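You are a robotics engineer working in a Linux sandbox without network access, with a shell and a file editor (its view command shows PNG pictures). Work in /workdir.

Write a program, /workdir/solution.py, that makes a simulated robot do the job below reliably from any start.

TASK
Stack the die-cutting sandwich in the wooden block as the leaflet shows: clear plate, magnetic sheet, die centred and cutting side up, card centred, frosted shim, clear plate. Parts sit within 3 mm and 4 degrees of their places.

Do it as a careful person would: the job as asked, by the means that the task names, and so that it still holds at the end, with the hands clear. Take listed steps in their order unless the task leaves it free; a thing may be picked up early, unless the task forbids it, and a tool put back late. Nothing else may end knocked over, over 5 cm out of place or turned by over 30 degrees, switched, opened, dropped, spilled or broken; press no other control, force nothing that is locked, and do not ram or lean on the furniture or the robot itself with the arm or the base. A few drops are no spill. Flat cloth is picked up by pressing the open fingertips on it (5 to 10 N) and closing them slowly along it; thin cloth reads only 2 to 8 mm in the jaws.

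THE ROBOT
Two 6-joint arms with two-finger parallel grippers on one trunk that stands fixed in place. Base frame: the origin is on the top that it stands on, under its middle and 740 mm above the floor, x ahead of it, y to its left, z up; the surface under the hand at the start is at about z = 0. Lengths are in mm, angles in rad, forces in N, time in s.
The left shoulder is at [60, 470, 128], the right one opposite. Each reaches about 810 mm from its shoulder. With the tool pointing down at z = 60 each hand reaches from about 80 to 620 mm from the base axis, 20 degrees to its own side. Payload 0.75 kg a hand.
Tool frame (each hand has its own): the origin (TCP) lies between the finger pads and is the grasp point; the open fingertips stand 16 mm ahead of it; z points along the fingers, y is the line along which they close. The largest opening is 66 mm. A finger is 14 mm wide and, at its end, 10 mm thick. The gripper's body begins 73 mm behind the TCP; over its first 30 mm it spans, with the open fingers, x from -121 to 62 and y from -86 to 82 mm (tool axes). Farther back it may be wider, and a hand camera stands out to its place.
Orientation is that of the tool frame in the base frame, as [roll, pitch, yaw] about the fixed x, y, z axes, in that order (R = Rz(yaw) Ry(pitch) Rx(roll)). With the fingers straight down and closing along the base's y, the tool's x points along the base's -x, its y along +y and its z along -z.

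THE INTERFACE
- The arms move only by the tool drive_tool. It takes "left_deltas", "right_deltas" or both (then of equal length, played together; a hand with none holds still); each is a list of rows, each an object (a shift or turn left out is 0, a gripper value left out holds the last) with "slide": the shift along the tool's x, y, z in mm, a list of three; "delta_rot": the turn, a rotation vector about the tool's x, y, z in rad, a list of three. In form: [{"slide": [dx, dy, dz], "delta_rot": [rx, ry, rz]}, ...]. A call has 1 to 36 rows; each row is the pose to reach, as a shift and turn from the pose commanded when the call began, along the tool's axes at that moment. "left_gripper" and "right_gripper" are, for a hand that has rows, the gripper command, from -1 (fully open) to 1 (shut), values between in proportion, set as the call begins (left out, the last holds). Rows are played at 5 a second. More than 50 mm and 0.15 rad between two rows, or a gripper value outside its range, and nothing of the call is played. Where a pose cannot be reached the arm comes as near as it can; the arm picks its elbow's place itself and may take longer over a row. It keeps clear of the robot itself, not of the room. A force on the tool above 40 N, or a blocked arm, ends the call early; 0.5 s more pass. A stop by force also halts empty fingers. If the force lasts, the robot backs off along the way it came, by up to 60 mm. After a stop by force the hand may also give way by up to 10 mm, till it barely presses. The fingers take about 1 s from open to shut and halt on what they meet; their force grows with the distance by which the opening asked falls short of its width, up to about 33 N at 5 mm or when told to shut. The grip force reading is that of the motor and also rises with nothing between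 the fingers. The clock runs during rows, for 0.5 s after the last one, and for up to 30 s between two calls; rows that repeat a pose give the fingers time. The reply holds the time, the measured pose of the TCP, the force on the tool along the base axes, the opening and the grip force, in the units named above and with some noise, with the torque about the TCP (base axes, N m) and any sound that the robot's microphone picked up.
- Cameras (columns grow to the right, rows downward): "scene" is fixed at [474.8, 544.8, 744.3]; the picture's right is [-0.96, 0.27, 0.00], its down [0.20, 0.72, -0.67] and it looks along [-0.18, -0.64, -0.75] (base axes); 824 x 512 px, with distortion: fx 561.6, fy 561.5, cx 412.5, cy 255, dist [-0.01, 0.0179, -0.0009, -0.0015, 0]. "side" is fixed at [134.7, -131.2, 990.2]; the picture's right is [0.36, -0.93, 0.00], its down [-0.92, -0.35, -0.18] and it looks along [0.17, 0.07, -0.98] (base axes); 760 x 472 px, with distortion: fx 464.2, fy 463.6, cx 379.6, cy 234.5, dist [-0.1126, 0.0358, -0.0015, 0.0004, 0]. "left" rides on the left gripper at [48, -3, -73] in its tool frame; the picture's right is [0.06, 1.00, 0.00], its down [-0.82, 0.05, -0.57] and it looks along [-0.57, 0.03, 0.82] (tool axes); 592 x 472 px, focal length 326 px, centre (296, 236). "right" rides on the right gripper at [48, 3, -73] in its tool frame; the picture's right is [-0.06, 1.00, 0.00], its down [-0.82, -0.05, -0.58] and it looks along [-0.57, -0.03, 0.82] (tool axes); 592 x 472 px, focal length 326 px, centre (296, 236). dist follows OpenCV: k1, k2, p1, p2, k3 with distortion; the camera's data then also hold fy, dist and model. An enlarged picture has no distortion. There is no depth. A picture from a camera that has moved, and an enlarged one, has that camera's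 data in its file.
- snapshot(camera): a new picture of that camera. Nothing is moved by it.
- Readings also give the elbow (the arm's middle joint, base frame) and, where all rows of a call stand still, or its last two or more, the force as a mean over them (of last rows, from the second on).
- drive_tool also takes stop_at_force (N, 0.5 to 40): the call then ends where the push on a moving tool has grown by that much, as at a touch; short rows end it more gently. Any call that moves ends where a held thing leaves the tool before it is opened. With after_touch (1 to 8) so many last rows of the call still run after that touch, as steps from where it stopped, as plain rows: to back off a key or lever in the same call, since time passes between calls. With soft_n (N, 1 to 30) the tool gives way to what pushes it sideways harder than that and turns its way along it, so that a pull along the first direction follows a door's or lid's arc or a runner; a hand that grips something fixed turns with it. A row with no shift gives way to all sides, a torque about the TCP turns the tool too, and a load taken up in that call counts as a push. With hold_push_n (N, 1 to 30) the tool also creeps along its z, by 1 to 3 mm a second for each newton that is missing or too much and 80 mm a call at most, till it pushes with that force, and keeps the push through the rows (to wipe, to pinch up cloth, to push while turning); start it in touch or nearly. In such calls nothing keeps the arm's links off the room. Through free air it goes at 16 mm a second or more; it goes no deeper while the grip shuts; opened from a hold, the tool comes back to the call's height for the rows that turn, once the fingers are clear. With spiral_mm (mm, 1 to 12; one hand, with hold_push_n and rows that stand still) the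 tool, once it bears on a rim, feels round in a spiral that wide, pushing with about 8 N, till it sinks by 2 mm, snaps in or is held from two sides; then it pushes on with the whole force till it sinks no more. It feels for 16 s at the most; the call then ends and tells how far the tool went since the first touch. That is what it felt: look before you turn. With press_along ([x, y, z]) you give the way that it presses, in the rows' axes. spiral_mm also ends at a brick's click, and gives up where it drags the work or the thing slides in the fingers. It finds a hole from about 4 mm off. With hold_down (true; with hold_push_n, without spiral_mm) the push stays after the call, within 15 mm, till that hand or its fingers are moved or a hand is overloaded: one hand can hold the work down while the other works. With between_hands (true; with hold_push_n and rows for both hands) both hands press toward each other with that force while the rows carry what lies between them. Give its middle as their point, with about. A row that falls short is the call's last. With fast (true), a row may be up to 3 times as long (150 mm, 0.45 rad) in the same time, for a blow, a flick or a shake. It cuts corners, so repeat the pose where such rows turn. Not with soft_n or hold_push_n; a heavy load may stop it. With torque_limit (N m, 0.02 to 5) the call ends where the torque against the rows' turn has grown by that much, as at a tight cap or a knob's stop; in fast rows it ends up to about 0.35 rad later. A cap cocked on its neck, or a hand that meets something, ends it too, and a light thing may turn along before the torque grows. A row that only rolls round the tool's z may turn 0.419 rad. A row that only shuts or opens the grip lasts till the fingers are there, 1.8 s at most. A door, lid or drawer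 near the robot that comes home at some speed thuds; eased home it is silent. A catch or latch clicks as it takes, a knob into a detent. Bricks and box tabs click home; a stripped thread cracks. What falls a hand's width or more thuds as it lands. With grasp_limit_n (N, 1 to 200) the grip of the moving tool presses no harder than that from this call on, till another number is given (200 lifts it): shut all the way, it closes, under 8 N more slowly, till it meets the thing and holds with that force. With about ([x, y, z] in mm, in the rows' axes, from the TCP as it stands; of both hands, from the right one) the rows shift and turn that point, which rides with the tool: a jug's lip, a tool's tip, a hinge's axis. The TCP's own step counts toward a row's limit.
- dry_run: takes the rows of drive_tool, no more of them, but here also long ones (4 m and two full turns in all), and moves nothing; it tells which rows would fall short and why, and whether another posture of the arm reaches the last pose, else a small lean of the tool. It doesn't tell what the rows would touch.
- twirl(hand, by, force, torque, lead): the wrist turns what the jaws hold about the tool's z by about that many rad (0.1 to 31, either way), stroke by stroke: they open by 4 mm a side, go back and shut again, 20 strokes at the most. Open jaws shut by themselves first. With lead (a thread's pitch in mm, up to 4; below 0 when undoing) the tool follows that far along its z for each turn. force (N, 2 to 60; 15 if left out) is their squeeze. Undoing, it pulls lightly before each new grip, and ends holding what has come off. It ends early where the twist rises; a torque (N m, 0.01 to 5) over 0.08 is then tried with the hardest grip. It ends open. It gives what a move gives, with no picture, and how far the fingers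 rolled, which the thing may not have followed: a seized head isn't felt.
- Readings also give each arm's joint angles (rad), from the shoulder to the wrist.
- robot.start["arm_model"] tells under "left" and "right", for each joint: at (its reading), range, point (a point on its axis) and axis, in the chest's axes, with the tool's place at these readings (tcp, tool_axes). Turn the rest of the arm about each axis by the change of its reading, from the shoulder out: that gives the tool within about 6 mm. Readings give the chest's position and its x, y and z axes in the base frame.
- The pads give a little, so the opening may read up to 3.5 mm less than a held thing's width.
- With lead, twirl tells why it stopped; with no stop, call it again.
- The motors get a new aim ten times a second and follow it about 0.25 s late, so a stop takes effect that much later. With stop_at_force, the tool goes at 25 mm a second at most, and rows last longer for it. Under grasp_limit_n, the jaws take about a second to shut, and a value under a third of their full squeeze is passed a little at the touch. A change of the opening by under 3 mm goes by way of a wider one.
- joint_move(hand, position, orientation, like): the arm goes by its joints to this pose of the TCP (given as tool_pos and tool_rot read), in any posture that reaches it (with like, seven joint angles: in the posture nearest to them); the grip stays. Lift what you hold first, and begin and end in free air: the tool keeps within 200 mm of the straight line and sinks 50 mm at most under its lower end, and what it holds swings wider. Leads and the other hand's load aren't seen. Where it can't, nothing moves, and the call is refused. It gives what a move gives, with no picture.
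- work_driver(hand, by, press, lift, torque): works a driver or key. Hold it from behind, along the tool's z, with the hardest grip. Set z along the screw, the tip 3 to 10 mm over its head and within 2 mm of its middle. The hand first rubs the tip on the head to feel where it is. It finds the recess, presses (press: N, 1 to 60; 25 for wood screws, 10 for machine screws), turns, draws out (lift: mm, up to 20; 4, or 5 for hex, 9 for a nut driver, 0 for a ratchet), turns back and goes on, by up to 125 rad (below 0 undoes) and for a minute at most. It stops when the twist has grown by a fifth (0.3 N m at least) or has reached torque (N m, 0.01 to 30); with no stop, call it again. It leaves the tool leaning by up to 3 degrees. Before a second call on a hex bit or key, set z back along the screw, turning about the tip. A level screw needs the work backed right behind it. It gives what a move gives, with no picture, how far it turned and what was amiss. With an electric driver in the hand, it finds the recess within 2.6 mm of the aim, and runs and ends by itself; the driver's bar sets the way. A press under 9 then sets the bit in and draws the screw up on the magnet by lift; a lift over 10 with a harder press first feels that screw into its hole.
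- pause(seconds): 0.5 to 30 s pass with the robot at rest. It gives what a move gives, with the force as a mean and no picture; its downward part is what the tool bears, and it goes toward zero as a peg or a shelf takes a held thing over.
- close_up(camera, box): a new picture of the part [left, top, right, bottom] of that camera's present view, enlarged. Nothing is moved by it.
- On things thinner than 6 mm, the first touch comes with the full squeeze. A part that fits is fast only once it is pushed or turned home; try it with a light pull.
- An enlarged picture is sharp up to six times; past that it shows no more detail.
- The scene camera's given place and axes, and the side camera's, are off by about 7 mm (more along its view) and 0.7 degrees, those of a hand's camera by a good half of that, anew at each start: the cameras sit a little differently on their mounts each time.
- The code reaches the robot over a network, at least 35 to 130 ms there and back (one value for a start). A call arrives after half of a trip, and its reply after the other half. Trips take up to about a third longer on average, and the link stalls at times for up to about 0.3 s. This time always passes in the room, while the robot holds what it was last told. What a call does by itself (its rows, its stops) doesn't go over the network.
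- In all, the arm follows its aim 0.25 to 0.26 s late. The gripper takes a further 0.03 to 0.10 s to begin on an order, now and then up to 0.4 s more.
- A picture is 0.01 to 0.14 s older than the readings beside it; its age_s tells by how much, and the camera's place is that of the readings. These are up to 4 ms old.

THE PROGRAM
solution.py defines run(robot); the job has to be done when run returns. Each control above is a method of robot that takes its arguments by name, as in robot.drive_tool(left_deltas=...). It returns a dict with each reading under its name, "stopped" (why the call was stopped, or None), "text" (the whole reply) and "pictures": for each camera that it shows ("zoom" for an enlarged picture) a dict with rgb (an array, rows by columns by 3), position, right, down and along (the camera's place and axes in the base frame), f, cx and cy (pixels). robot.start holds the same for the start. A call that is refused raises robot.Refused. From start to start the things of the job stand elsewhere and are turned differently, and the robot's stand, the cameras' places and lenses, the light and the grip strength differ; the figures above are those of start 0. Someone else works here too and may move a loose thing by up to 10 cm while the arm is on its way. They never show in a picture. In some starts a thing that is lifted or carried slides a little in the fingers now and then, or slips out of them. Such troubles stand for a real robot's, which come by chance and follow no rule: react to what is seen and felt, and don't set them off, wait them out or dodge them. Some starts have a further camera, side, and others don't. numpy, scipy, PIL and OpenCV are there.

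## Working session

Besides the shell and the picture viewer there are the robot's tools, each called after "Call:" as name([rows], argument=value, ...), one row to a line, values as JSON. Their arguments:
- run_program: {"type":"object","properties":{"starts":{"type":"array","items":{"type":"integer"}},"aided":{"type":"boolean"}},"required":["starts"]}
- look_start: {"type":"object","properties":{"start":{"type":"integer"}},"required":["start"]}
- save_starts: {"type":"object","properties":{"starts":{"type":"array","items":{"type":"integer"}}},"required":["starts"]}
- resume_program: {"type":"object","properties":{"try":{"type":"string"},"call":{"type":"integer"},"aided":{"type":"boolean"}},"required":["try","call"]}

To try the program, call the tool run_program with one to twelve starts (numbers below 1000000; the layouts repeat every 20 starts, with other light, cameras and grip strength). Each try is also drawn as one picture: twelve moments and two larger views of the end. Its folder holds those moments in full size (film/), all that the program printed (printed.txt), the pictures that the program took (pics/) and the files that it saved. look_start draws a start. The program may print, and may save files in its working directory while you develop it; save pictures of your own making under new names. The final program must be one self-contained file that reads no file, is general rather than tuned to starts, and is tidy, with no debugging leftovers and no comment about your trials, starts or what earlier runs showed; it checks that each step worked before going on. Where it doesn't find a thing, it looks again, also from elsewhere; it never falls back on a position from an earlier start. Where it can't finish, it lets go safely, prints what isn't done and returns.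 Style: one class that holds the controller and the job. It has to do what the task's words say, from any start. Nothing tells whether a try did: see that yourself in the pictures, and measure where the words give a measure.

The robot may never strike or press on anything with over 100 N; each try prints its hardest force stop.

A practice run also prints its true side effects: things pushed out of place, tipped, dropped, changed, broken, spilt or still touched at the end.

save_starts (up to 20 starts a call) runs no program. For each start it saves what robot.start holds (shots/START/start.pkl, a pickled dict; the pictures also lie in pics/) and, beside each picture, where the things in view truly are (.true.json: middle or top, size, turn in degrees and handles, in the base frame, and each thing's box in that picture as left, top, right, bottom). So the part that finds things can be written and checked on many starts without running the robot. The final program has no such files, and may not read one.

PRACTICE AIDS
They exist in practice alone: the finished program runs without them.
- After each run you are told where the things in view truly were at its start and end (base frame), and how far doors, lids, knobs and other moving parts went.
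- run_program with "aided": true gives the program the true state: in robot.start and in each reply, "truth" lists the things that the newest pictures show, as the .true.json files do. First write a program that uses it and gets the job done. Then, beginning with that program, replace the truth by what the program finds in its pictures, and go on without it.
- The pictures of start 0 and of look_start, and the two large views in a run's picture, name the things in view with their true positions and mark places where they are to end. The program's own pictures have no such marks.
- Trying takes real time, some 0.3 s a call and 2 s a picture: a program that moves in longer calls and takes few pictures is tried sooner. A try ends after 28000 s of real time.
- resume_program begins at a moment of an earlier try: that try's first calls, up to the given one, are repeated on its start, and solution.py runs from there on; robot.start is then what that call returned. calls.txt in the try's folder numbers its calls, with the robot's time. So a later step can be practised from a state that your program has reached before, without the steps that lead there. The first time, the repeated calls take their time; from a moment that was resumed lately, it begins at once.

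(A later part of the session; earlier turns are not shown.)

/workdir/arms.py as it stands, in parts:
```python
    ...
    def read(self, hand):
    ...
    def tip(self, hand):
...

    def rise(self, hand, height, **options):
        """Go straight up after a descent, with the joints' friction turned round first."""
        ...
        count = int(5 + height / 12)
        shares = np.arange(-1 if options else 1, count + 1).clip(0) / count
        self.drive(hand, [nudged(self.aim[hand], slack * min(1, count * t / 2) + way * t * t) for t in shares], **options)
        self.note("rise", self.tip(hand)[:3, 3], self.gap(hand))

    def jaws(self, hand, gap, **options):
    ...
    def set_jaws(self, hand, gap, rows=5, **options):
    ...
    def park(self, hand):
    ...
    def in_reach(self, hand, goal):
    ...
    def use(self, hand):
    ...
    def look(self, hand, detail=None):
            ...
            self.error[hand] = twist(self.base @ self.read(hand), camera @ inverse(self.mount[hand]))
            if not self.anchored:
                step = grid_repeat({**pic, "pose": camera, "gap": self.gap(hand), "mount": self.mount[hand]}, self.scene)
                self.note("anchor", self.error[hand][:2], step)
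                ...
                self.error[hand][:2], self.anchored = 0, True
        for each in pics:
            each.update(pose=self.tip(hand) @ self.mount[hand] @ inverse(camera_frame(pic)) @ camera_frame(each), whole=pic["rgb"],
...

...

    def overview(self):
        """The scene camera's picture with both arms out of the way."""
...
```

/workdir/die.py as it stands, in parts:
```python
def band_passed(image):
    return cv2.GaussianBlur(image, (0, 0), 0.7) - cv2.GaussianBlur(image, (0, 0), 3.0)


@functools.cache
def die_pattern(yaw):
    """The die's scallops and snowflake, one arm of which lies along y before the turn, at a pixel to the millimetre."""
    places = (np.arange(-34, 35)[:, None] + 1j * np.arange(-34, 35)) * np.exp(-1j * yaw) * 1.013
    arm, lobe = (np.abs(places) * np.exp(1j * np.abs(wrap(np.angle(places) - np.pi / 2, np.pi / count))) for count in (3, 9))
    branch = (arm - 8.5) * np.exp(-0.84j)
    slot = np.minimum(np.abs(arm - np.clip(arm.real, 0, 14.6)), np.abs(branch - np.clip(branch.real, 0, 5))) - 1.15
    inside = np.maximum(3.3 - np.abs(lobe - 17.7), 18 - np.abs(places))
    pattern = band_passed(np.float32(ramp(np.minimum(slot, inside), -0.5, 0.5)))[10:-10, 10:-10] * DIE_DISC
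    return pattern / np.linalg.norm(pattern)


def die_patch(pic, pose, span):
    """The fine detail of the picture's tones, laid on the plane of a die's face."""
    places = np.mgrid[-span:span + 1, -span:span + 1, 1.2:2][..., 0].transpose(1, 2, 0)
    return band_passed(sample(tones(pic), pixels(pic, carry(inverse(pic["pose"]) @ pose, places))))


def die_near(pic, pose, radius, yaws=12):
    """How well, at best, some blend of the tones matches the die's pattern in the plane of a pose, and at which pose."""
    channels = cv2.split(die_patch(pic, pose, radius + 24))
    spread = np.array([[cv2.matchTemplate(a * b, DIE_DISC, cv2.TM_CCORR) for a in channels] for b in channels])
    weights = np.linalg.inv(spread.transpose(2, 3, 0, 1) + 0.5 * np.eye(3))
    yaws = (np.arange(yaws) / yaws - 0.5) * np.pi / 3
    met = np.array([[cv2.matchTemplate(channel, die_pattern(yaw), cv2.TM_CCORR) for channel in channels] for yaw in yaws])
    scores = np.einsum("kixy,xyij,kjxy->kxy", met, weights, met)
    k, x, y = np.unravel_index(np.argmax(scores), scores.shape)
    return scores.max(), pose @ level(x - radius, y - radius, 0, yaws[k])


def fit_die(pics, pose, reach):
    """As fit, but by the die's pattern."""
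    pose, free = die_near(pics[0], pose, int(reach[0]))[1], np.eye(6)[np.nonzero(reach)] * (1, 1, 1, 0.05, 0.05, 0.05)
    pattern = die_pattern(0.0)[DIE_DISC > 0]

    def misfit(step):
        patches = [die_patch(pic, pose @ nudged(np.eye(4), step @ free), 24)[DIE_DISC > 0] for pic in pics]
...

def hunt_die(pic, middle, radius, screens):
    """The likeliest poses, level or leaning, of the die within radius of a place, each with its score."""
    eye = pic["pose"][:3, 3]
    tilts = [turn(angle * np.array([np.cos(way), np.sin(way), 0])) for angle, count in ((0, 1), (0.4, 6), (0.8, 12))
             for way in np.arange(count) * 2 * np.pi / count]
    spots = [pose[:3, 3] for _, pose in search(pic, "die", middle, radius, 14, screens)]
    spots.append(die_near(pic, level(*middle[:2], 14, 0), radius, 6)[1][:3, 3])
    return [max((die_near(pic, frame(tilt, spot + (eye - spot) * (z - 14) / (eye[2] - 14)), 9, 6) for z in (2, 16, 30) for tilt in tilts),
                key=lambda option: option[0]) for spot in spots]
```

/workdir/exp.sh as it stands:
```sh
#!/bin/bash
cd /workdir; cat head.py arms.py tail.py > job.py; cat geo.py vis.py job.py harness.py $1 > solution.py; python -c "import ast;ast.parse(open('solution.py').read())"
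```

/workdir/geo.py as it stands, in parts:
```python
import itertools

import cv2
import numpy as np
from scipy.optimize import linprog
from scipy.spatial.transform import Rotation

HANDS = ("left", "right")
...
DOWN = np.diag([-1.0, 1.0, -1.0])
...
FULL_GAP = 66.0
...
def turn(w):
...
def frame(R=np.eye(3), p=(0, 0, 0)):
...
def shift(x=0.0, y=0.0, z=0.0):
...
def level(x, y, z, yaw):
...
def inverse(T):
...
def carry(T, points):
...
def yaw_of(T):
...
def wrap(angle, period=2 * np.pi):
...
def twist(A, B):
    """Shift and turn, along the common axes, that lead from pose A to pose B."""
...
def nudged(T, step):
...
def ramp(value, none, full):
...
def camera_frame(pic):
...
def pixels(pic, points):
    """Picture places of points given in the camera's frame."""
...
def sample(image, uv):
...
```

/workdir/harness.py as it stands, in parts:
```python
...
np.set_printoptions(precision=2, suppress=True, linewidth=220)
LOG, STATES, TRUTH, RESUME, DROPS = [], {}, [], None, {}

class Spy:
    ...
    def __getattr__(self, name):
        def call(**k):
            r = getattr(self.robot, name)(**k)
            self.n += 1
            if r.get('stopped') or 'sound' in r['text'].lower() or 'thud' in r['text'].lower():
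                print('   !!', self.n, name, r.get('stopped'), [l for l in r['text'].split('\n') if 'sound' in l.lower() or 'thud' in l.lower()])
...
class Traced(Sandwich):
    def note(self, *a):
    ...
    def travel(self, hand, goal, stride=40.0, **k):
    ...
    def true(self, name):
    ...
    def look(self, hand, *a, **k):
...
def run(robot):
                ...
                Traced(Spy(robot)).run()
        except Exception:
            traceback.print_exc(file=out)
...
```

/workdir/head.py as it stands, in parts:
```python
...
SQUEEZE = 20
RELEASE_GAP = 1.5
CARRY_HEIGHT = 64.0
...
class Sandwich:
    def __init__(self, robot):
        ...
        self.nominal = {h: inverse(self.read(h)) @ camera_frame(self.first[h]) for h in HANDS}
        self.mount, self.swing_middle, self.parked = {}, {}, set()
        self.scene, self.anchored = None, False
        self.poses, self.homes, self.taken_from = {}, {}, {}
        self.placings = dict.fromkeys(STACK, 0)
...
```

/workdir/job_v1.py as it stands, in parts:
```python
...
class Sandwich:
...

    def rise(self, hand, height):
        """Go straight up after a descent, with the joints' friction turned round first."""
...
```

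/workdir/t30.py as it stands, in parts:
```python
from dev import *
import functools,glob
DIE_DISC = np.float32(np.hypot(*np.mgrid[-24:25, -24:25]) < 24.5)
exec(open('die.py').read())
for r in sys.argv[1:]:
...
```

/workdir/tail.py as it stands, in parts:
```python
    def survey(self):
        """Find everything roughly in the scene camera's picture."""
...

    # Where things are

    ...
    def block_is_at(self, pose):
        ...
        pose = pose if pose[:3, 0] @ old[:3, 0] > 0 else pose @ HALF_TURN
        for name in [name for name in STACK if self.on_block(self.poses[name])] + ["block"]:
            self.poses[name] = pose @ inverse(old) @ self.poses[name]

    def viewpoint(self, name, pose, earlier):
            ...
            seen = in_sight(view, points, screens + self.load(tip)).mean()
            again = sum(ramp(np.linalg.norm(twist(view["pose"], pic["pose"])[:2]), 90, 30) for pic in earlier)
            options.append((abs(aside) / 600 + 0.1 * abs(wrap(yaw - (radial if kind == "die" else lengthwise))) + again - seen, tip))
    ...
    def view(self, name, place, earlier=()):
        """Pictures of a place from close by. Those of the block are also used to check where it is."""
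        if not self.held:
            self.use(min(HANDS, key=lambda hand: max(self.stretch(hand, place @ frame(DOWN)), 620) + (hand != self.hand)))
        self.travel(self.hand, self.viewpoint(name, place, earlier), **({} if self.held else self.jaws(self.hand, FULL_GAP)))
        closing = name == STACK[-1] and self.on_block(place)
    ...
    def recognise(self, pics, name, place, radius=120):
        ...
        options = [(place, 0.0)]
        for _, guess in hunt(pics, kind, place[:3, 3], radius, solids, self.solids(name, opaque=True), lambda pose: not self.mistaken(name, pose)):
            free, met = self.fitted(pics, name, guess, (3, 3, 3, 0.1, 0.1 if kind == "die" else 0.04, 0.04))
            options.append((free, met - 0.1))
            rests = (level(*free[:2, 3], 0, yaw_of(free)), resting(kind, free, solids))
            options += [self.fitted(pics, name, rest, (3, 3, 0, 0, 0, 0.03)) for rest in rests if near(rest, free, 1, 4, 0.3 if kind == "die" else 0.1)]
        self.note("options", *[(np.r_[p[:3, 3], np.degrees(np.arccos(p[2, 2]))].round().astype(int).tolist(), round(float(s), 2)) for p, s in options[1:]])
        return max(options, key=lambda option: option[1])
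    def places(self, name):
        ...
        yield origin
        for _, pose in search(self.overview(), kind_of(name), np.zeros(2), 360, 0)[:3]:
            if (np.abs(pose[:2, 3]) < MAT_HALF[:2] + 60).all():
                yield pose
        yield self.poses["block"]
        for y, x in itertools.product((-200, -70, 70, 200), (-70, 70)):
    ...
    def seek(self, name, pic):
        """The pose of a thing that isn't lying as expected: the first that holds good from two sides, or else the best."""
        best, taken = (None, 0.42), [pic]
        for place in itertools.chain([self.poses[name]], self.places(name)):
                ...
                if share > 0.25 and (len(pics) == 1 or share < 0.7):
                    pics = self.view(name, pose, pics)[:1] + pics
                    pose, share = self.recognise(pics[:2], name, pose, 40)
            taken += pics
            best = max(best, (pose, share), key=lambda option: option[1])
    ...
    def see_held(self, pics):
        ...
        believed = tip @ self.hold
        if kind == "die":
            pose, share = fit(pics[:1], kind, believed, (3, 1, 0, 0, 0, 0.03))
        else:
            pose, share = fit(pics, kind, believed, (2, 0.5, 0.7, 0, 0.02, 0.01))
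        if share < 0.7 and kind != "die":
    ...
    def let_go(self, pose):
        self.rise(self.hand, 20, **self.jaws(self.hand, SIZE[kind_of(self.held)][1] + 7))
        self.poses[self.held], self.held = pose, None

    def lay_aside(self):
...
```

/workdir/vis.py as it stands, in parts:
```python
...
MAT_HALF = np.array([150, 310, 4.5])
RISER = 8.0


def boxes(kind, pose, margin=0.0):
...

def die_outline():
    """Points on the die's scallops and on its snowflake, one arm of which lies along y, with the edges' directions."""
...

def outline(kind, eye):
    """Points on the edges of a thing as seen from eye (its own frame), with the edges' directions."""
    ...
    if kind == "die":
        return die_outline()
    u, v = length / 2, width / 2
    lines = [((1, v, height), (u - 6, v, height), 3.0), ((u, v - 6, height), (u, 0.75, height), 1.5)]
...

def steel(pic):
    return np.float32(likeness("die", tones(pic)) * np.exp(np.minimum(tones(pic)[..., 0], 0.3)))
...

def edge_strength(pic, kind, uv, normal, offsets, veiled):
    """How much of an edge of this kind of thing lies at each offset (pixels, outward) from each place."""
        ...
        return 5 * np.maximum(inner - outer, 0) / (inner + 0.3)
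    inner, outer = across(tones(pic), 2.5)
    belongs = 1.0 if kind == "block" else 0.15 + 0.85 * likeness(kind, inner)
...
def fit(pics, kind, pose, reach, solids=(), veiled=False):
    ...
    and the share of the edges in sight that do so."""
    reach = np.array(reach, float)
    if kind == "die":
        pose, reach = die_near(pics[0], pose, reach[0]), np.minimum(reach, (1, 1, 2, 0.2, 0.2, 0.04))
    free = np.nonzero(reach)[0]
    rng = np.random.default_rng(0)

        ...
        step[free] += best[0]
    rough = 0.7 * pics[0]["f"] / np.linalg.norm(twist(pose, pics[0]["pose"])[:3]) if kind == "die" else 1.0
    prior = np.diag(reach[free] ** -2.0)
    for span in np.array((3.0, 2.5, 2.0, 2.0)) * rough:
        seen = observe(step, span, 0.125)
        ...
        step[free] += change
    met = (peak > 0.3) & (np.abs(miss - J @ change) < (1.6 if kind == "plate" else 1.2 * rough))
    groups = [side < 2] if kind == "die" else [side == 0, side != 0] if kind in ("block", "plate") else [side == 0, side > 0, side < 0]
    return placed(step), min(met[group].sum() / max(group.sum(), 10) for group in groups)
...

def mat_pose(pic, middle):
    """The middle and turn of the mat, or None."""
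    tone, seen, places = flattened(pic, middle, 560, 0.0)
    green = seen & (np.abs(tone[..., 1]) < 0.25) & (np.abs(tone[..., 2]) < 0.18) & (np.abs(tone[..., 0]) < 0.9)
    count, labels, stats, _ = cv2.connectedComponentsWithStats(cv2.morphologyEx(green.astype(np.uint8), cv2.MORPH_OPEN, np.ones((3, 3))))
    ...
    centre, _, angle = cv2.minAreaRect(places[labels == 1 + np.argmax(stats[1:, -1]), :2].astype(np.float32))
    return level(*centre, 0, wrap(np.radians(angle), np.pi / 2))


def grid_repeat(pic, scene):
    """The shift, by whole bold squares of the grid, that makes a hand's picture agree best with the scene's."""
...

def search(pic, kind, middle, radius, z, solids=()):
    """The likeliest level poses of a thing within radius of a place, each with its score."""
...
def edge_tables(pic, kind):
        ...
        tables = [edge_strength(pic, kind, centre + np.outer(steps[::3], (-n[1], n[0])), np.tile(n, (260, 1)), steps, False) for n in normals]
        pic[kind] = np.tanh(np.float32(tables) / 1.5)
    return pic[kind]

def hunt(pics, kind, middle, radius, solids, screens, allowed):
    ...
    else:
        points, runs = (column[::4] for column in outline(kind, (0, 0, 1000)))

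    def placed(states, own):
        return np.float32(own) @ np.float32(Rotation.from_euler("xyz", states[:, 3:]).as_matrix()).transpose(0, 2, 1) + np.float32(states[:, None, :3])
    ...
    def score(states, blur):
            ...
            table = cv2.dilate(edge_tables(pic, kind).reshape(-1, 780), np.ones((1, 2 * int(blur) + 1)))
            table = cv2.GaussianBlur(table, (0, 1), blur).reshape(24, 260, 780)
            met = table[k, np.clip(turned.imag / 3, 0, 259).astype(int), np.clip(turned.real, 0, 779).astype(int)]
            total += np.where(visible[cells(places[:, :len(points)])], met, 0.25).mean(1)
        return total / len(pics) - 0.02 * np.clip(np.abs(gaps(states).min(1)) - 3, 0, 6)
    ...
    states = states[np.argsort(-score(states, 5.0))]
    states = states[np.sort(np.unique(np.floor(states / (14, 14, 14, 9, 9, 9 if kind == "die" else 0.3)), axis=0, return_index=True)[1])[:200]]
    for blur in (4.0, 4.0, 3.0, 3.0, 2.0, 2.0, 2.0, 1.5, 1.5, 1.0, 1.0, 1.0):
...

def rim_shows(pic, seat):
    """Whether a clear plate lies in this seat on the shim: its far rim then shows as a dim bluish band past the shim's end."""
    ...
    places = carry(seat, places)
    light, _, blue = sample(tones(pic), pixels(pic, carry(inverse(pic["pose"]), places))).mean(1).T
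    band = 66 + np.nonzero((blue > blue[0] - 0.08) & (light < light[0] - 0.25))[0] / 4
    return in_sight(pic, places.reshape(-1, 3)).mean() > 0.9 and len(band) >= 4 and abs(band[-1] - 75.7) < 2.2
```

```bash
cd /workdir && python - <<'P'
import re
def sub(s,a,b,n=1):
    assert s.count(a)>=1,a
    return s.replace(a,b) if n==0 else s.replace(a,b,n)
def cut(s,a,b,new=''):
    i=s.index(a); j=s.index(b,i); return s[:i]+new+s[j:]
g=open('geo.py').read()
g=sub(g,"import itertools\n","import functools\nimport itertools\n")
g=sub(g,"from scipy.optimize import linprog\n","from scipy.optimize import linprog\nfrom scipy.signal import fftconvolve\n")
open('geo.py','w').write(g)

v=open('vis.py').read()
v=sub(v,"RISER = 8.0\n","RISER = 8.0\nDIE_DISC = np.hypot(*np.mgrid[-24:25, -24:25]) < 24.5\n")
v=cut(v,"def die_outline():","def outline(kind, eye):")
v=sub(v,"""        return die_outline()
""","""        radial = np.array([(np.cos(angle), np.sin(angle), 0) for angle in np.arange(24) * np.pi / 12])
        return length / 2 * radial + (0, 0, 1), np.cross(radial, (0, 0, 1))
""")
v=cut(v,"def steel(pic):","def edge_strength(",'''def band_passed(image):
    return cv2.GaussianBlur(image, (0, 0), 0.7) - cv2.GaussianBlur(image, (0, 0), 3.0)


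@functools.cache
def die_pattern(yaw):
    """The die's scallops and snowflake, one arm of which lies along y before the turn, at a pixel to the millimetre."""
    places = (np.arange(-34, 35)[:, None] + 1j * np.arange(-34, 35)) * np.exp(-1j * yaw)
    arm, lobe = (np.abs(places) * np.exp(1j * np.abs(wrap(np.angle(places) - np.pi / 2, np.pi / count))) for count in (3, 9))
    branch = (arm - 8.4) * np.exp(-0.84j)
    slot = np.minimum(np.abs(arm - np.clip(arm.real, 0, 14.4)), np.abs(branch - np.clip(branch.real, 0, 4.9))) - 1.14
    inside = np.maximum(3.25 - np.abs(lobe - 17.45), 17.8 - np.abs(places))
    pattern = band_passed(np.float32(ramp(np.minimum(slot, inside), -0.5, 0.5)))[10:-10, 10:-10] * DIE_DISC
    return pattern / np.linalg.norm(pattern)


def die_patch(pic, pose, span):
    """The fine detail of the picture's tones, laid on the plane of a die's face."""
    places = np.mgrid[-span:span + 1, -span:span + 1, 1.2:2][..., 0].transpose(1, 2, 0)
    return band_passed(sample(tones(pic), pixels(pic, carry(inverse(pic["pose"]) @ pose, places))))


def die_near(pic, pose, radius, turns):
    """How much of the die's pattern some blend of the tones explains at best in the plane of a pose, and at which pose."""
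    detail = die_patch(pic, pose, radius + 24).transpose(2, 0, 1)[None]
    yaws = (np.arange(turns) / turns - 0.5) * np.pi / 3
    spread = fftconvolve(detail * detail.swapaxes(0, 1), np.float32(DIE_DISC)[None, None], "valid", (2, 3)).transpose(2, 3, 0, 1)
    met = fftconvolve(detail, np.array([die_pattern(yaw) for yaw in yaws])[:, None], "valid", (2, 3)).transpose(2, 3, 1, 0)
    scores = (met * np.linalg.solve(spread + 0.5 * np.eye(3), met)).sum(2)
    x, y, k = np.unravel_index(np.argmax(scores), scores.shape)
    return scores.max(), pose @ level(x - radius, y - radius, 0, yaws[k])


def fit_die(pics, pose, reach):
    """As fit, but by the die's pattern."""
    pose, free = die_near(pics[0], pose, int(reach[0]), 12)[1], np.eye(6)[np.nonzero(reach)] * (1, 1, 1, 0.05, 0.05, 0.05)
    pattern, step = die_pattern(0.0)[DIE_DISC], np.zeros(len(free))

    def misfit(change):
        patches = [die_patch(pic, pose @ nudged(np.eye(4), (step + change) @ free), 24)[DIE_DISC] for pic in pics]
        return np.concatenate([pattern - A @ np.linalg.solve(A.T @ A + 0.5 * np.eye(3), A.T @ pattern) for A in patches])

    for _ in range(10):
        J = np.array([misfit(0.2 * e) - misfit(-0.2 * e) for e in np.eye(len(free))]).T / 0.4
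        step -= np.clip(np.linalg.solve(J.T @ J + 1e-4 * np.eye(len(free)), J.T @ misfit(0)), -2, 2)
    explained = max(1 - (misfit(0) ** 2).sum() / len(pics), 0)
    return pose @ nudged(np.eye(4), step @ free), (np.sqrt(explained) - 0.3) / 0.55


''')
v=cut(v,'''    if kind == "die":
        inner, outer = across(steel''',"    inner, outer = across(tones(pic), 2.5)")
v=sub(v,'''    reach = np.array(reach, float)
    if kind == "die":
        pose, reach = die_near(pics[0], pose, reach[0]), np.minimum(reach, (1, 1, 2, 0.2, 0.2, 0.04))
    free = np.nonzero(reach)[0]
''','''    if kind == "die":
        return fit_die(pics, pose, reach)
    reach, free = np.array(reach, float), np.nonzero(reach)[0]
''')
v=cut(v,"    rough = 0.7","    prior = np.diag(reach")
v=sub(v,"for span in np.array((3.0, 2.5, 2.0, 2.0)) * rough:","for span in (3.0, 2.5, 2.0, 2.0):")
v=sub(v,"1.2 * rough))","1.2))")
v=sub(v,'groups = [side < 2] if kind == "die" else [side','groups = [side')
v=cut(v,"def grid_repeat(","def search(",'''def grid_repeat(pic):
    """The shift, by whole bold squares of the grid, that brings the green in a picture best within the mat's outline."""
    tone, seen, places = flattened(pic, np.zeros(2), 520, 0.0, pitch=5.0)
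    green, places = is_green(tone)[seen], places[seen]
    steps = np.mgrid[-100:101:50, -200:201:50, 0:1].reshape(3, -1).T
    return min(steps, key=lambda step: (green != (np.abs(places + step) < MAT_HALF).all(1)).sum())


''')
v=sub(v,"def mat_pose(pic, middle):",'''def is_green(tone):
    return (np.abs(tone) < (0.9, 0.25, 0.18)).all(-1)


def mat_pose(pic, middle):''')
v=cut(v,"    green = seen & (np.abs(tone[..., 1]) < 0.25)","    return level(*centre",'''    _, labels, stats, _ = cv2.connectedComponentsWithStats(cv2.morphologyEx(np.uint8(seen & is_green(tone)), cv2.MORPH_OPEN, np.ones((3, 3))))
    mat = (labels > 0) & (stats[labels, -1] > 1500)
    if mat.sum() < 10000:
        return None
    centre, _, angle = cv2.minAreaRect(np.float32(places[mat, :2]))
''')
v=sub(v,"        pic[kind] = np.tanh(np.float32(tables) / 1.5)\n","        pic[kind] = np.uint8(255 * np.tanh(np.float32(tables) / 1.5))\n")
v=sub(v,"table = cv2.GaussianBlur(table, (0, 1), blur).reshape(24, 260, 780)","table = cv2.GaussianBlur(table, (0, 1), blur).reshape(24, 260, 780)")
v=sub(v,"total += np.where(visible[cells(places[:, :len(points)])], met, 0.25).mean(1)","total += np.where(visible[cells(places[:, :len(points)])], met, 64).mean(1) / 255")
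v=cut(v,'''    if kind == "die":
        radial = carry(frame()''',"    def placed(states, own):",'''    points, runs = (column[::4] for column in outline(kind, (0, 0, 1000)))

''')
v=sub(v,'(14, 14, 14, 9, 9, 9 if kind == "die" else 0.3)','(14, 14, 14, 9, 9, 0.3)')
v=sub(v,"def rim_shows(",'''def hunt_die(pic, middle, radius, screens):
    """The likeliest poses, level or leaning, of the die within radius of a place, each with its score."""
    eye = pic["pose"][:3, 3]
    tilts = [turn(angle * np.array([np.cos(way), np.sin(way), 0])) for angle, count in ((0, 1), (0.4, 6), (0.8, 12))
             for way in np.arange(count) * 2 * np.pi / count]
    spots = [pose[:3, 3] for _, pose in search(pic, "die", middle, radius, 14, screens)[:2] + [die_near(pic, level(*middle[:2], 14, 0), radius, 6)]]
    return [max((die_near(pic, frame(tilt, spot + (eye - spot) * (z - 14) / (eye[2] - 14)), 8, 6) for z in (2, 16, 30) for tilt in tilts),
                key=lambda option: option[0]) for spot in spots]


def rim_shows(''')
v=sub(v,'''    light, _, blue = sample(tones(pic), pixels(pic, carry(inverse(pic["pose"]), places))).mean(1).T
    band = 66 + np.nonzero((blue > blue[0] - 0.08) & (light < light[0] - 0.25))[0] / 4
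''','''    profile = sample(tones(pic), pixels(pic, carry(inverse(pic["pose"]), places))).mean(1)
    light, red, blue = (profile - profile[0]).T
    band = 66 + np.nonzero((blue > -0.08) & (light + 2 * red < -0.25))[0] / 4
''')
v=sub(v,"abs(band[-1] - 75.7) < 2.2","abs(band[-1] - 76) < 2.3")
open('vis.py','w').write(v)

h=open('head.py').read()
h=sub(h,"RELEASE_GAP = 1.5","RELEASE_GAP = 3.0")
h=sub(h,"""self.mount, self.swing_middle, self.parked = {}, {}, set()
        self.scene, self.anchored = None, False
""","""self.mount, self.swing_middle, self.parked, self.anchored = {}, {}, set(), set()
""")
open('head.py','w').write(h)

a=open('arms.py').read()
a=cut(a,"            if not self.anchored:\n","        for each in pics:")
a=a[:a.index("    def overview(self):")]+'''    def find_mat(self):
        """Take the mat's middle and axes, as the scene camera shows them, for the frame that the job is done in."""
        height, width = self.first["scene"]["rgb"].shape[:2]
        for hand in (None, *HANDS):
            if hand:
                self.park(hand)
            pic = self.robot.close_up(camera="scene", box=[0, 0, width, height])["pictures"]["zoom"]
            mat = mat_pose({**pic, "pose": self.base @ camera_frame(pic)}, carry(self.base, (300, 0, 0)))
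            if mat is not None:
                self.base = inverse(mat) @ self.base
                return
        raise LookupError("the mat isn't in sight")

    def overview(self, hand):
        """A picture from over the hand's end of the mat. The mat's outline tells which squares of the grid are seen."""
        self.use(hand)
        side = 1 if hand == "left" else -1
        for height in (190, 170, 130, 100):
            vantage = self.in_reach(hand, level(0, 290 * side, height, -side * np.pi / 2) @ frame(DOWN))
            self.travel(hand, vantage, **self.jaws(hand, FULL_GAP))
            pic = self.look(hand)[0]
            if pic["sure"]:
                repeat = grid_repeat(pic)
                step = self.error[hand][:2] + repeat[:2]
                self.note("anchor", hand, self.error[hand][:2], repeat)
                for other in self.anchored:
                    self.error[other][:2] -= step
                self.base, self.error[hand][:2], pic["pose"] = shift(*step) @ self.base, 0, shift(*repeat) @ pic["pose"]
                self.anchored.add(hand)
                if np.linalg.norm(twist(self.tip(hand), vantage)[:2]) < 45:
                    return pic
        raise LookupError(f"the {hand} camera doesn't show the mat's grid")

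'''
open('arms.py','w').write(a)

t=open('tail.py').read()
t=cut(t,"    def survey(self):","    # Where things are",'''    def sightings(self, pics, kind, z):
        """The places in some overviews where a thing of this kind may lie, the likeliest first."""
        found = []
        for _, pose in sorted((option for pic in pics for option in search(pic, kind, np.zeros(2), 340, z)), key=lambda option: -option[0]):
            if (np.abs(pose[:2, 3]) < MAT_HALF[:2] + 50).all() and not any(near(pose, other, 50) for other in found):
                found.append(pose)
        return found

    def survey(self):
        """Find everything roughly."""
        self.find_mat()
        pics = [self.overview(hand) for hand in HANDS]
        for kind in SIZE:
            found = self.sightings(pics, kind, 0 if kind == "block" else RISER)
            if kind == "plate":
                self.poses["lower plate"], self.poses["upper plate"] = sorted(found[:2], key=lambda pose: pose[1, 3])
            else:
                self.poses[kind] = found[0] @ level(0, 0, 0, np.pi / 2 * (kind == "die"))
        self.homes = {name: self.poses[name] for name in STACK}
        self.note("survey", *[(name[:5], pose[:2, 3].round().astype(int).tolist(), round(np.degrees(yaw_of(pose)))) for name, pose in self.poses.items()])

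''')
t=sub(t,'''        for name in [name for name in STACK if self.on_block(self.poses[name])] + ["block"]:
            self.poses[name] = pose @ inverse(old) @ self.poses[name]
''','''        self.poses.update({name: pose @ inverse(old) @ self.poses[name] for name in STACK if self.on_block(self.poses[name])}, block=pose)
''')
t=sub(t,'''        for _, guess in hunt(pics, kind, place[:3, 3], radius, solids, self.solids(name, opaque=True), lambda pose: not self.mistaken(name, pose)):
            free, met = self.fitted(pics, name, guess, (3, 3, 3, 0.1, 0.1 if kind == "die" else 0.04, 0.04))
''','''        screens = self.solids(name, opaque=True)
        for _, guess in hunt_die(pics[0], place[:3, 3], radius, screens) if kind == "die" else \\
                hunt(pics, kind, place[:3, 3], radius, solids, screens, lambda pose: not self.mistaken(name, pose)):
            free, met = self.fitted(pics, name, guess, (3, 3, 3, 0.1, 0.04, 0.04))
''')
t=sub(t,"np.arccos(p[2, 2]))]","np.arccos(min(1, p[2, 2])))]")
t=sub(t,'''        for _, pose in search(self.overview(), kind_of(name), np.zeros(2), 360, 0)[:3]:
            if (np.abs(pose[:2, 3]) < MAT_HALF[:2] + 60).all():
                yield pose
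''','''        if not self.held:
            yield from self.sightings([self.overview(hand) for hand in HANDS], kind_of(name), 0)[:3]
''')
t=sub(t,"best, taken = (None, 0.42), [pic]",'best, taken = (None, 0.42), [pic["pose"]]')
t=sub(t,"pics = self.view(name, pose, pics)[:1] + pics",'pics = self.view(name, pose, [each["pose"] for each in pics])[:1] + pics')
t=sub(t,"taken += pics",'taken += [each["pose"] for each in pics]')
t=sub(t,'twist(view["pose"], pic["pose"])[:2]), 90, 30) for pic in earlier)','twist(view["pose"], camera)[:2]), 90, 30) for camera in earlier)')
t=sub(t,'''            pose, share = fit(pics[:1], kind, believed, (3, 1, 0, 0, 0, 0.03))
''','''            pose, share = fit(pics[:1], kind, believed, (7, 7, 7, 0, 0, 0.1))
''')
t=sub(t,'''        self.rise(self.hand, 20, **self.jaws(self.hand, SIZE[kind_of(self.held)][1] + 7))
        self.poses[self.held], self.held = pose, None
''','''        self.set_jaws(self.hand, SIZE[kind_of(self.held)][1] + 7)
        self.poses[self.held], self.held = pose, None
        self.rise(self.hand, 20)
''')
open('tail.py','w').write(t)
a=open('arms.py').read()
a=sub(a,"def rise(self, hand, height, **options):","def rise(self, hand, height):")
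a=sub(a,"shares = np.arange(-1 if options else 1, count + 1).clip(0) / count","shares = np.arange(1, count + 1) / count")
a=sub(a,"way * t * t) for t in shares], **options)","way * t * t) for t in shares])")
open('arms.py','w').write(a)
x=open('harness.py').read()
x=sub(x,"""        def call(**k):
""","""        def call(**k):
            if TRUTH and (TRUTH[-1][2] or 0) > LIMIT:
                raise KeyboardInterrupt
""")
x=sub(x,"DROPS = [], {}, [], None, {}","DROPS, LIMIT = [], {}, [], None, {}, 1300")
x=sub(x,"except Exception:","except BaseException:")
open('harness.py','w').write(x)
P
cat > e7.py <<'P'


def experiment(x):
    pass
P
cat > t31.py <<'P'
from dev import *
import glob,json
for d in sorted(glob.glob('shots/*'),key=lambda d:int(d[6:])):
    S=pickle.load(open(d+'/start.pkl','rb')); p=dict(S['pictures']['scene'])
    T=sum(([t for t in (lambda t:t if isinstance(t,list) else t['things'])(json.load(open(f))) if 'board' in t['name']] for f in glob.glob(d+'/pics/*.true.json')),[])
    K=np.array([[p['f'],0,p['cx']],[0,p.get('fy',p['f']),p['cy']],[0,0,1]])
    if 'dist' in p: p['rgb']=cv2.undistort(p['rgb'],K,np.array(p['dist'],float))
    p['pose']=shift(z=-9)@camera_frame(p); m=mat_pose(p,np.array([300,0,0.]))
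    print(d[6:],None if m is None or not T else (np.r_[m[:2,3]-T[0]['centre'][:2]].round().astype(int).tolist(),round(wrap(np.degrees(yaw_of(m))-T[0]['yaw'],90),1)),end='; ')
P
python t31.py; ./exp.sh e7.py
```

```text
0 ([9, 9], np.float64(-1.0)); 1 ([13, -8], np.float64(-0.2)); 2 None; 3 ([20, -3], np.float64(-0.1)); 4 ([7, 3], np.float64(-0.5)); 5 ([2, 17], np.float64(-0.2)); 6 ([-2, 11], np.float64(0.0)); 7 ([28, 21], np.float64(1.6)); 8 ([3, 17], np.float64(0.4)); 9 ([1, 13], np.float64(0.8)); 10 ([-10, 8], np.float64(0.4)); 11 ([-7, 1], np.float64(0.3)); 12 ([4, -11], np.float64(0.7)); 13 ([-5, -11], np.float64(-0.2)); 14 ([16, 2], np.float64(-0.5)); 15 ([28, -10], np.float64(0.0)); 16 ([-5, 0], np.float64(-0.8)); 17 ([4, 13], np.float64(1.0)); 18 ([-11, -8], np.float64(0.3)); 19 ([18, 5], np.float64(0.0)); 100 ([-14, 2], np.float64(0.3)); 101 ([-14, 13], np.float64(-0.3)); 102 ([-7, -3], np.float64(-0.5)); 103 ([-22, 10], np.float64(-0.4)); 104 ([-7, 18], np.float64(0.1)); 105 ([4, 17], np.float64(0.4)); 106 ([-1, 1], np.float64(-0.8)); 107 ([3, 9], np.float64(0.0)); 108 ([5, 4], np.float64(-1.0)); 109 ([-3, 1], np.float64(0.0)); 110 ([1, -2], np.float64(0.3)); 111 ([9, -12], np.float64(0.0)); 112 ([4, 2], np.float64(0.3)); 113 ([-4, 11], np.float64(-0.7)); 114 ([4, 2], np.float64(0.0)); 115 ([-3, 0], np.float64(-0.6)); 116 ([4, -4], np.float64(-0.1)); 117 ([-1, 5], np.float64(0.2)); 118 ([-18, 6], np.float64(0.2)); 119 ([12, -9], np.float64(-0.7)); 
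```

```bash
cd /workdir; ls; wc -l geo.py vis.py head.py arms.py tail.py harness.py; cat exp.sh build.sh; cat geo.py
```

```text
an1.py
an10.py
an11.py
an12.py
an13.py
an14.py
an15.py
an16.py
an17.py
an18.py
an19.py
an2.py
an20.py
an3.py
an4.py
an5.py
an6.py
an7.py
an8.py
an9.py
arms.py
arms_v3.py
arms_v4.py
build.sh
core.py
dev.py
die.py
drop.py
e1.py
e2.py
e3.py
e4.py
e5.py
e6.py
e7.py
exp.sh
exp2.py
exp3.py
exp4.py
exp_common.py
geo.py
grid.py
h2.py
harness.py
head.py
head_v3.py
head_v4.py
job.py
job_v1.py
job_v2.py
lib.py
mont.py
off.py
pics
resume.sh
runs
shots
sm.sh
solution.py
start0
stop_die.py
t1.py
t10.py
t11.py
t12.py
t13.py
t14.py
t15.py
t16.py
t17.py
t18.py
t19.py
t2.py
t20.py
t21.py
t22.py
t23.py
t24.py
t25.py
t26.py
t27.py
t28.py
t29.py
t3.py
t30.py
t31.py
t4.py
t5.py
t6.py
t7.py
t8.py
t9.py
tail.py
tail_v3.py
tail_v4.py
tmp
tr.sh
vis.py
vis_v2.py
vis_v3.py
vis_v4.py
  213 geo.py
  407 vis.py
   60 head.py
  234 arms.py
  495 tail.py
  122 harness.py
 1531 total
#!/bin/bash
cd /workdir; cat head.py arms.py tail.py > job.py; cat geo.py vis.py job.py harness.py $1 > solution.py; python -c "import ast;ast.parse(open('solution.py').read())"
#!/bin/bash
cd /workdir; cat head.py arms.py tail.py > job.py; cat geo.py vis.py job.py ${1-harness.py} > solution.py; python -c "import ast;ast.parse(open('solution.py').read())"; wc -l solution.py
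import functools
import itertools

import cv2
import numpy as np
from scipy.optimize import linprog
from scipy.signal import fftconvolve
from scipy.spatial.transform import Rotation

HANDS = ("left", "right")
JOINTS = [0, 1, 3, 4, 5, 6]
DOWN = np.diag([-1.0, 1.0, -1.0])
TIP_IN_TOOL = (3.0, 0.0, 16.0)
FULL_GAP = 66.0
FINGER_OUTLINE = np.array([[10.9, 15.0, -30], [4.9, 1.9, 0], [4.9, -0.15, 0], [-4.9, -0.15, 0], [-23.1, 5.0, -50]])


def turn(w):
    return Rotation.from_rotvec(w).as_matrix()


def frame(R=np.eye(3), p=(0, 0, 0)):
    T = np.eye(4)
    T[:3, :3], T[:3, 3] = R, p
    return T


def shift(x=0.0, y=0.0, z=0.0):
    return frame(p=(x, y, z))


def level(x, y, z, yaw):
    return frame(turn([0, 0, yaw]), (x, y, z))


def inverse(T):
    return frame(T[:3, :3].T, -T[:3, :3].T @ T[:3, 3])


def carry(T, points):
    return np.asarray(points) @ T[:3, :3].T + T[:3, 3]


def yaw_of(T):
    return np.arctan2(T[1, 0], T[0, 0])


def wrap(angle, period=2 * np.pi):
    return (angle + period / 2) % period - period / 2


def unit(v):
    return v / np.maximum(np.linalg.norm(v, axis=-1, keepdims=True), 1e-9)


def twist(A, B):
    """Shift and turn, along the common axes, that lead from pose A to pose B."""
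    return np.r_[B[:3, 3] - A[:3, 3], Rotation.from_matrix(B[:3, :3] @ A[:3, :3].T).as_rotvec()]


def nudged(T, step):
    return frame(turn(step[3:]) @ T[:3, :3], T[:3, 3] + step[:3])


def ramp(value, none, full):
    return np.clip((value - none) / (full - none), 0, 1)


def camera_frame(pic):
    u, _, vt = np.linalg.svd(np.c_[pic["right"], pic["down"], pic["along"]])
    return frame(u @ vt, pic["position"])


def pixels(pic, points):
    """Picture places of points given in the camera's frame."""
    return points[..., :2] / np.maximum(points[..., 2:], 1.0) * pic["f"] + (pic["cx"], pic["cy"])


def sample(image, uv):
    uv = (uv - 0.5).astype(np.float32)
    return cv2.remap(image, uv[..., 0], uv[..., 1], cv2.INTER_LINEAR, borderMode=cv2.BORDER_REPLICATE)


def mat_mask(rgb):
    r, g, b = cv2.split(cv2.GaussianBlur(rgb.astype(np.float32), (0, 0), 1.0) + 4)
    return (g > 1.12 * r) & (g > 1.08 * b) & (g > 25) & (g - b > 0.3 * (g - r))


def grid_marks(pic, sigma=1.3):
    """Points on the mat's printed lines: their rays, the normals of their lines' planes of sight, their contrast."""
    mat = cv2.morphologyEx(mat_mask(pic["rgb"]).astype(np.uint8), cv2.MORPH_CLOSE, np.ones((3, 3)))
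    mat = cv2.erode(mat, np.ones((7, 7)), borderValue=0) > 0
    grey = np.log(pic["rgb"].astype(np.float32) @ np.float32([0.4, 0.4, 0.2]) + 10)
    x = np.arange(-6.0, 7.0)
    g0 = np.exp(-x * x / 2 / sigma ** 2)
    g0 /= g0.sum()
    g1, g2 = x * g0 / sigma ** 2, (x * x - x * x @ g0) * g0 / sigma ** 4
    gx, gy, xx, yy, xy = (cv2.sepFilter2D(grey, -1, a, b) for a, b in ((g1, g0), (g0, g1), (g2, g0), (g0, g2), (g1, g1)))
    spread = np.hypot((xx - yy) / 2, xy)
    across, along = spread - (xx + yy) / 2, -spread - (xx + yy) / 2
    weight = np.maximum(across, 0) ** 2
    angle = 0.5 * np.arctan2(*(cv2.GaussianBlur(weight * m, (0, 0), 1.5) for m in (-2 * xy, yy - xx)))
    nx, ny = np.cos(angle), np.sin(angle)
    crest = (gx * nx + gy * ny) / np.maximum(across, 1e-6)
    on = mat & (across > 0.003) & (np.abs(along) < 0.4 * across) & (np.abs(crest) < 0.6)
    v, u = np.nonzero(on)
    nx, ny, crest = nx[on], ny[on], crest[on]
    rays = np.c_[(u + 0.5 + crest * nx - pic["cx"]) / pic["f"], (v + 0.5 + crest * ny - pic["cy"]) / pic["f"], np.ones(len(u))]
    return rays, unit(np.cross(rays, np.c_[-ny, nx, np.zeros(len(u))])), across[on]


def camera_on_grid(pic, guess):
    """The camera's pose over the mat's 10 mm grid (every fifth line bold) that is nearest to the guess, or None."""
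    rays, planes, contrast = grid_marks(pic)
    if len(rays) < 400:
        return None
    trust = np.minimum(contrast / np.percentile(contrast, 80), 1.0)
    R = guess[:3, :3]
    for scale in (0.15, 0.1, 0.06, 0.04, 0.03, 0.03, 0.02, 0.02):
        normals = planes @ R.T
        axis = np.argmax(np.abs(normals[:, :2]), axis=1)
        runs = np.eye(3)[1 - axis]
        miss, J = (normals * runs).sum(1), np.cross(normals, runs)
        w = trust / (1 + (miss / scale) ** 2) ** 2
        R = turn(-np.linalg.solve(J.T @ (J * w[:, None]) + 1e-3 * np.eye(3), J.T @ (w * miss))) @ R
    keep = (np.abs(miss) < 0.1) & (unit(rays @ R.T)[:, 2] < -0.3)
    rays, axis, trust, contrast = rays[keep], axis[keep], trust[keep], contrast[keep]
    if np.bincount(axis, minlength=2).min() < 80:
        return None
    each = np.arange(len(axis))
    d = unit(rays @ R.T)
    slope, w = -d[each, axis] / d[:, 2], trust * d[:, 2] ** 4
    heights = guess[2, 3] + np.arange(-22, 22, 0.25)
    waves = np.array([np.exp(0.2j * np.pi * np.outer(heights, slope[axis == i])) @ w[axis == i] for i in (0, 1)])
    best = np.argmax(np.abs(waves).sum(0))
    p = np.r_[-np.angle(waves[:, best]) * 5 / np.pi, heights[best]]
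    for scale in (4, 3, 2, 1.5, 1, 1, 0.7, 0.7):
        d = rays @ R.T
        reach = -p[2] / d[:, 2]
        place = p[axis] + d[each, axis] * reach
        pull = np.eye(3)[axis] - np.outer(d[each, axis] / d[:, 2], (0, 0, 1))
        mm_per_px = np.linalg.norm((pull @ R)[:, :2], axis=1) * reach / pic["f"]
        miss = wrap(place, 10) / mm_per_px
        J = np.c_[pull, np.cross(d * reach[:, None], pull)] / mm_per_px[:, None]
        w = trust / (1 + (miss / scale) ** 2) ** 2
        step = -np.linalg.solve(J.T @ (J * w[:, None]) + np.diag([1e-3] * 3 + [10.0] * 3), J.T @ (w * miss))
        p, R = p + step[:3], turn(step[3:]) @ R
    fits = np.abs(miss) < 0.8
    if fits.mean() < 0.6:
        return None
    line, ink = np.round(place / 10).astype(int), np.log(contrast * mm_per_px)
    for i in (0, 1):
        own = fits & (axis == i)
        ids, counts = np.unique(line[own], return_counts=True)
        ids, counts = ids[counts >= 8], counts[counts >= 8]
        if len(ids) < 4:
            return None
        bold = np.array([np.median(ink[own & (line == k)]) for k in ids])
        bold -= [np.median(bold[np.abs(ids - k) <= 3]) for k in ids]
        votes = np.bincount(ids % 5, bold * np.sqrt(5 * counts / counts.sum()), minlength=5)
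        clear = votes.max() - np.sort(votes)[-2] > 0.5
        p[i] = guess[i, 3] + wrap(p[i] - 10 * np.argmax(votes) - guess[i, 3], 50 if clear else 10)
    return frame(R, p)


def finger_edges(gap):
    """Points on both fingers' outlines in the tip frame, with the outline's direction there."""
    points, runs = [], []
    for side in (-1, 1):
        corners = (FINGER_OUTLINE + (0, gap / 2, 0)) * (1, side, 1)
        for i, count in ((0, 16), (2, 8), (3, 16)):
            points.append(corners[i] + np.outer(np.linspace(0.12, 0.88, count), corners[i + 1] - corners[i]))
            runs.append(np.tile(-side * unit(corners[i + 1] - corners[i]), (count, 1)))
    return np.vstack(points), np.vstack(runs)


def camera_on_hand(pic, nominal, gap):
    """The camera's pose in the tip frame, from where it sees the fingers, or None."""
    points, runs = finger_edges(gap)
    green = pic["rgb"][..., 1].astype(np.float32)

    def outline(step):
        T = inverse(nudged(nominal, step))
        uv = pixels(pic, carry(T, points))
        t = unit(pixels(pic, carry(T, points + 0.1 * runs)) - uv)
        return uv, np.c_[t[:, 1], -t[:, 0]]

    def slopes(step):
        return np.array([outline(step + 1e-4 * e)[0] - outline(step)[0] for e in np.eye(6)]) / 1e-4

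    step = np.zeros(6)
    uv, normal = outline(step)
    tries = np.mgrid[-11:12, -11:12, -11:12].reshape(3, -1).T * 1.2
    moved = uv + np.einsum("ki,inj->knj", tries, slopes(step)[:3])
    soft = cv2.GaussianBlur(np.log(green + 10), (0, 0), 2)
    score = np.clip(sample(soft, moved + 4 * normal) - sample(soft, moved - 4 * normal), -0.5, 0.6).mean(1)
    step[:3] = tries[np.argmax(score - 2e-4 * (tries ** 2).sum(1))]
    sharp = cv2.GaussianBlur(green, (0, 0), 0.7)
    prior = np.diag(np.array([4, 4, 4, 0.005, 0.005, 0.005]) ** -2.0)
    for span in (12, 6, 3, 2, 2):
        uv, normal = outline(step)
        offsets = np.arange(-span - 1, span + 1.01, 0.125)
        profile = sample(sharp, uv[:, None] + normal[:, None] * offsets[:, None])
        rise = profile[:, 16:] - profile[:, :-16]
        miss = offsets[8:-8][rise.argmax(1)]
        J = (slopes(step) * normal).sum(2).T
        change = np.zeros(6)
        for _ in range(4):
            w = (rise.max(1) > 8) / (1 + ((miss - J @ change) / (0.4 * span)) ** 2) / 0.16
            change = np.linalg.solve(J.T @ (J * w[:, None]) + prior, J.T @ (w * miss) - prior @ step)
        step += change
    fits = (rise.max(1) > 8) & (np.abs(miss) < 0.8)
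    return nudged(nominal, step) if fits.mean() > 0.8 else None
```

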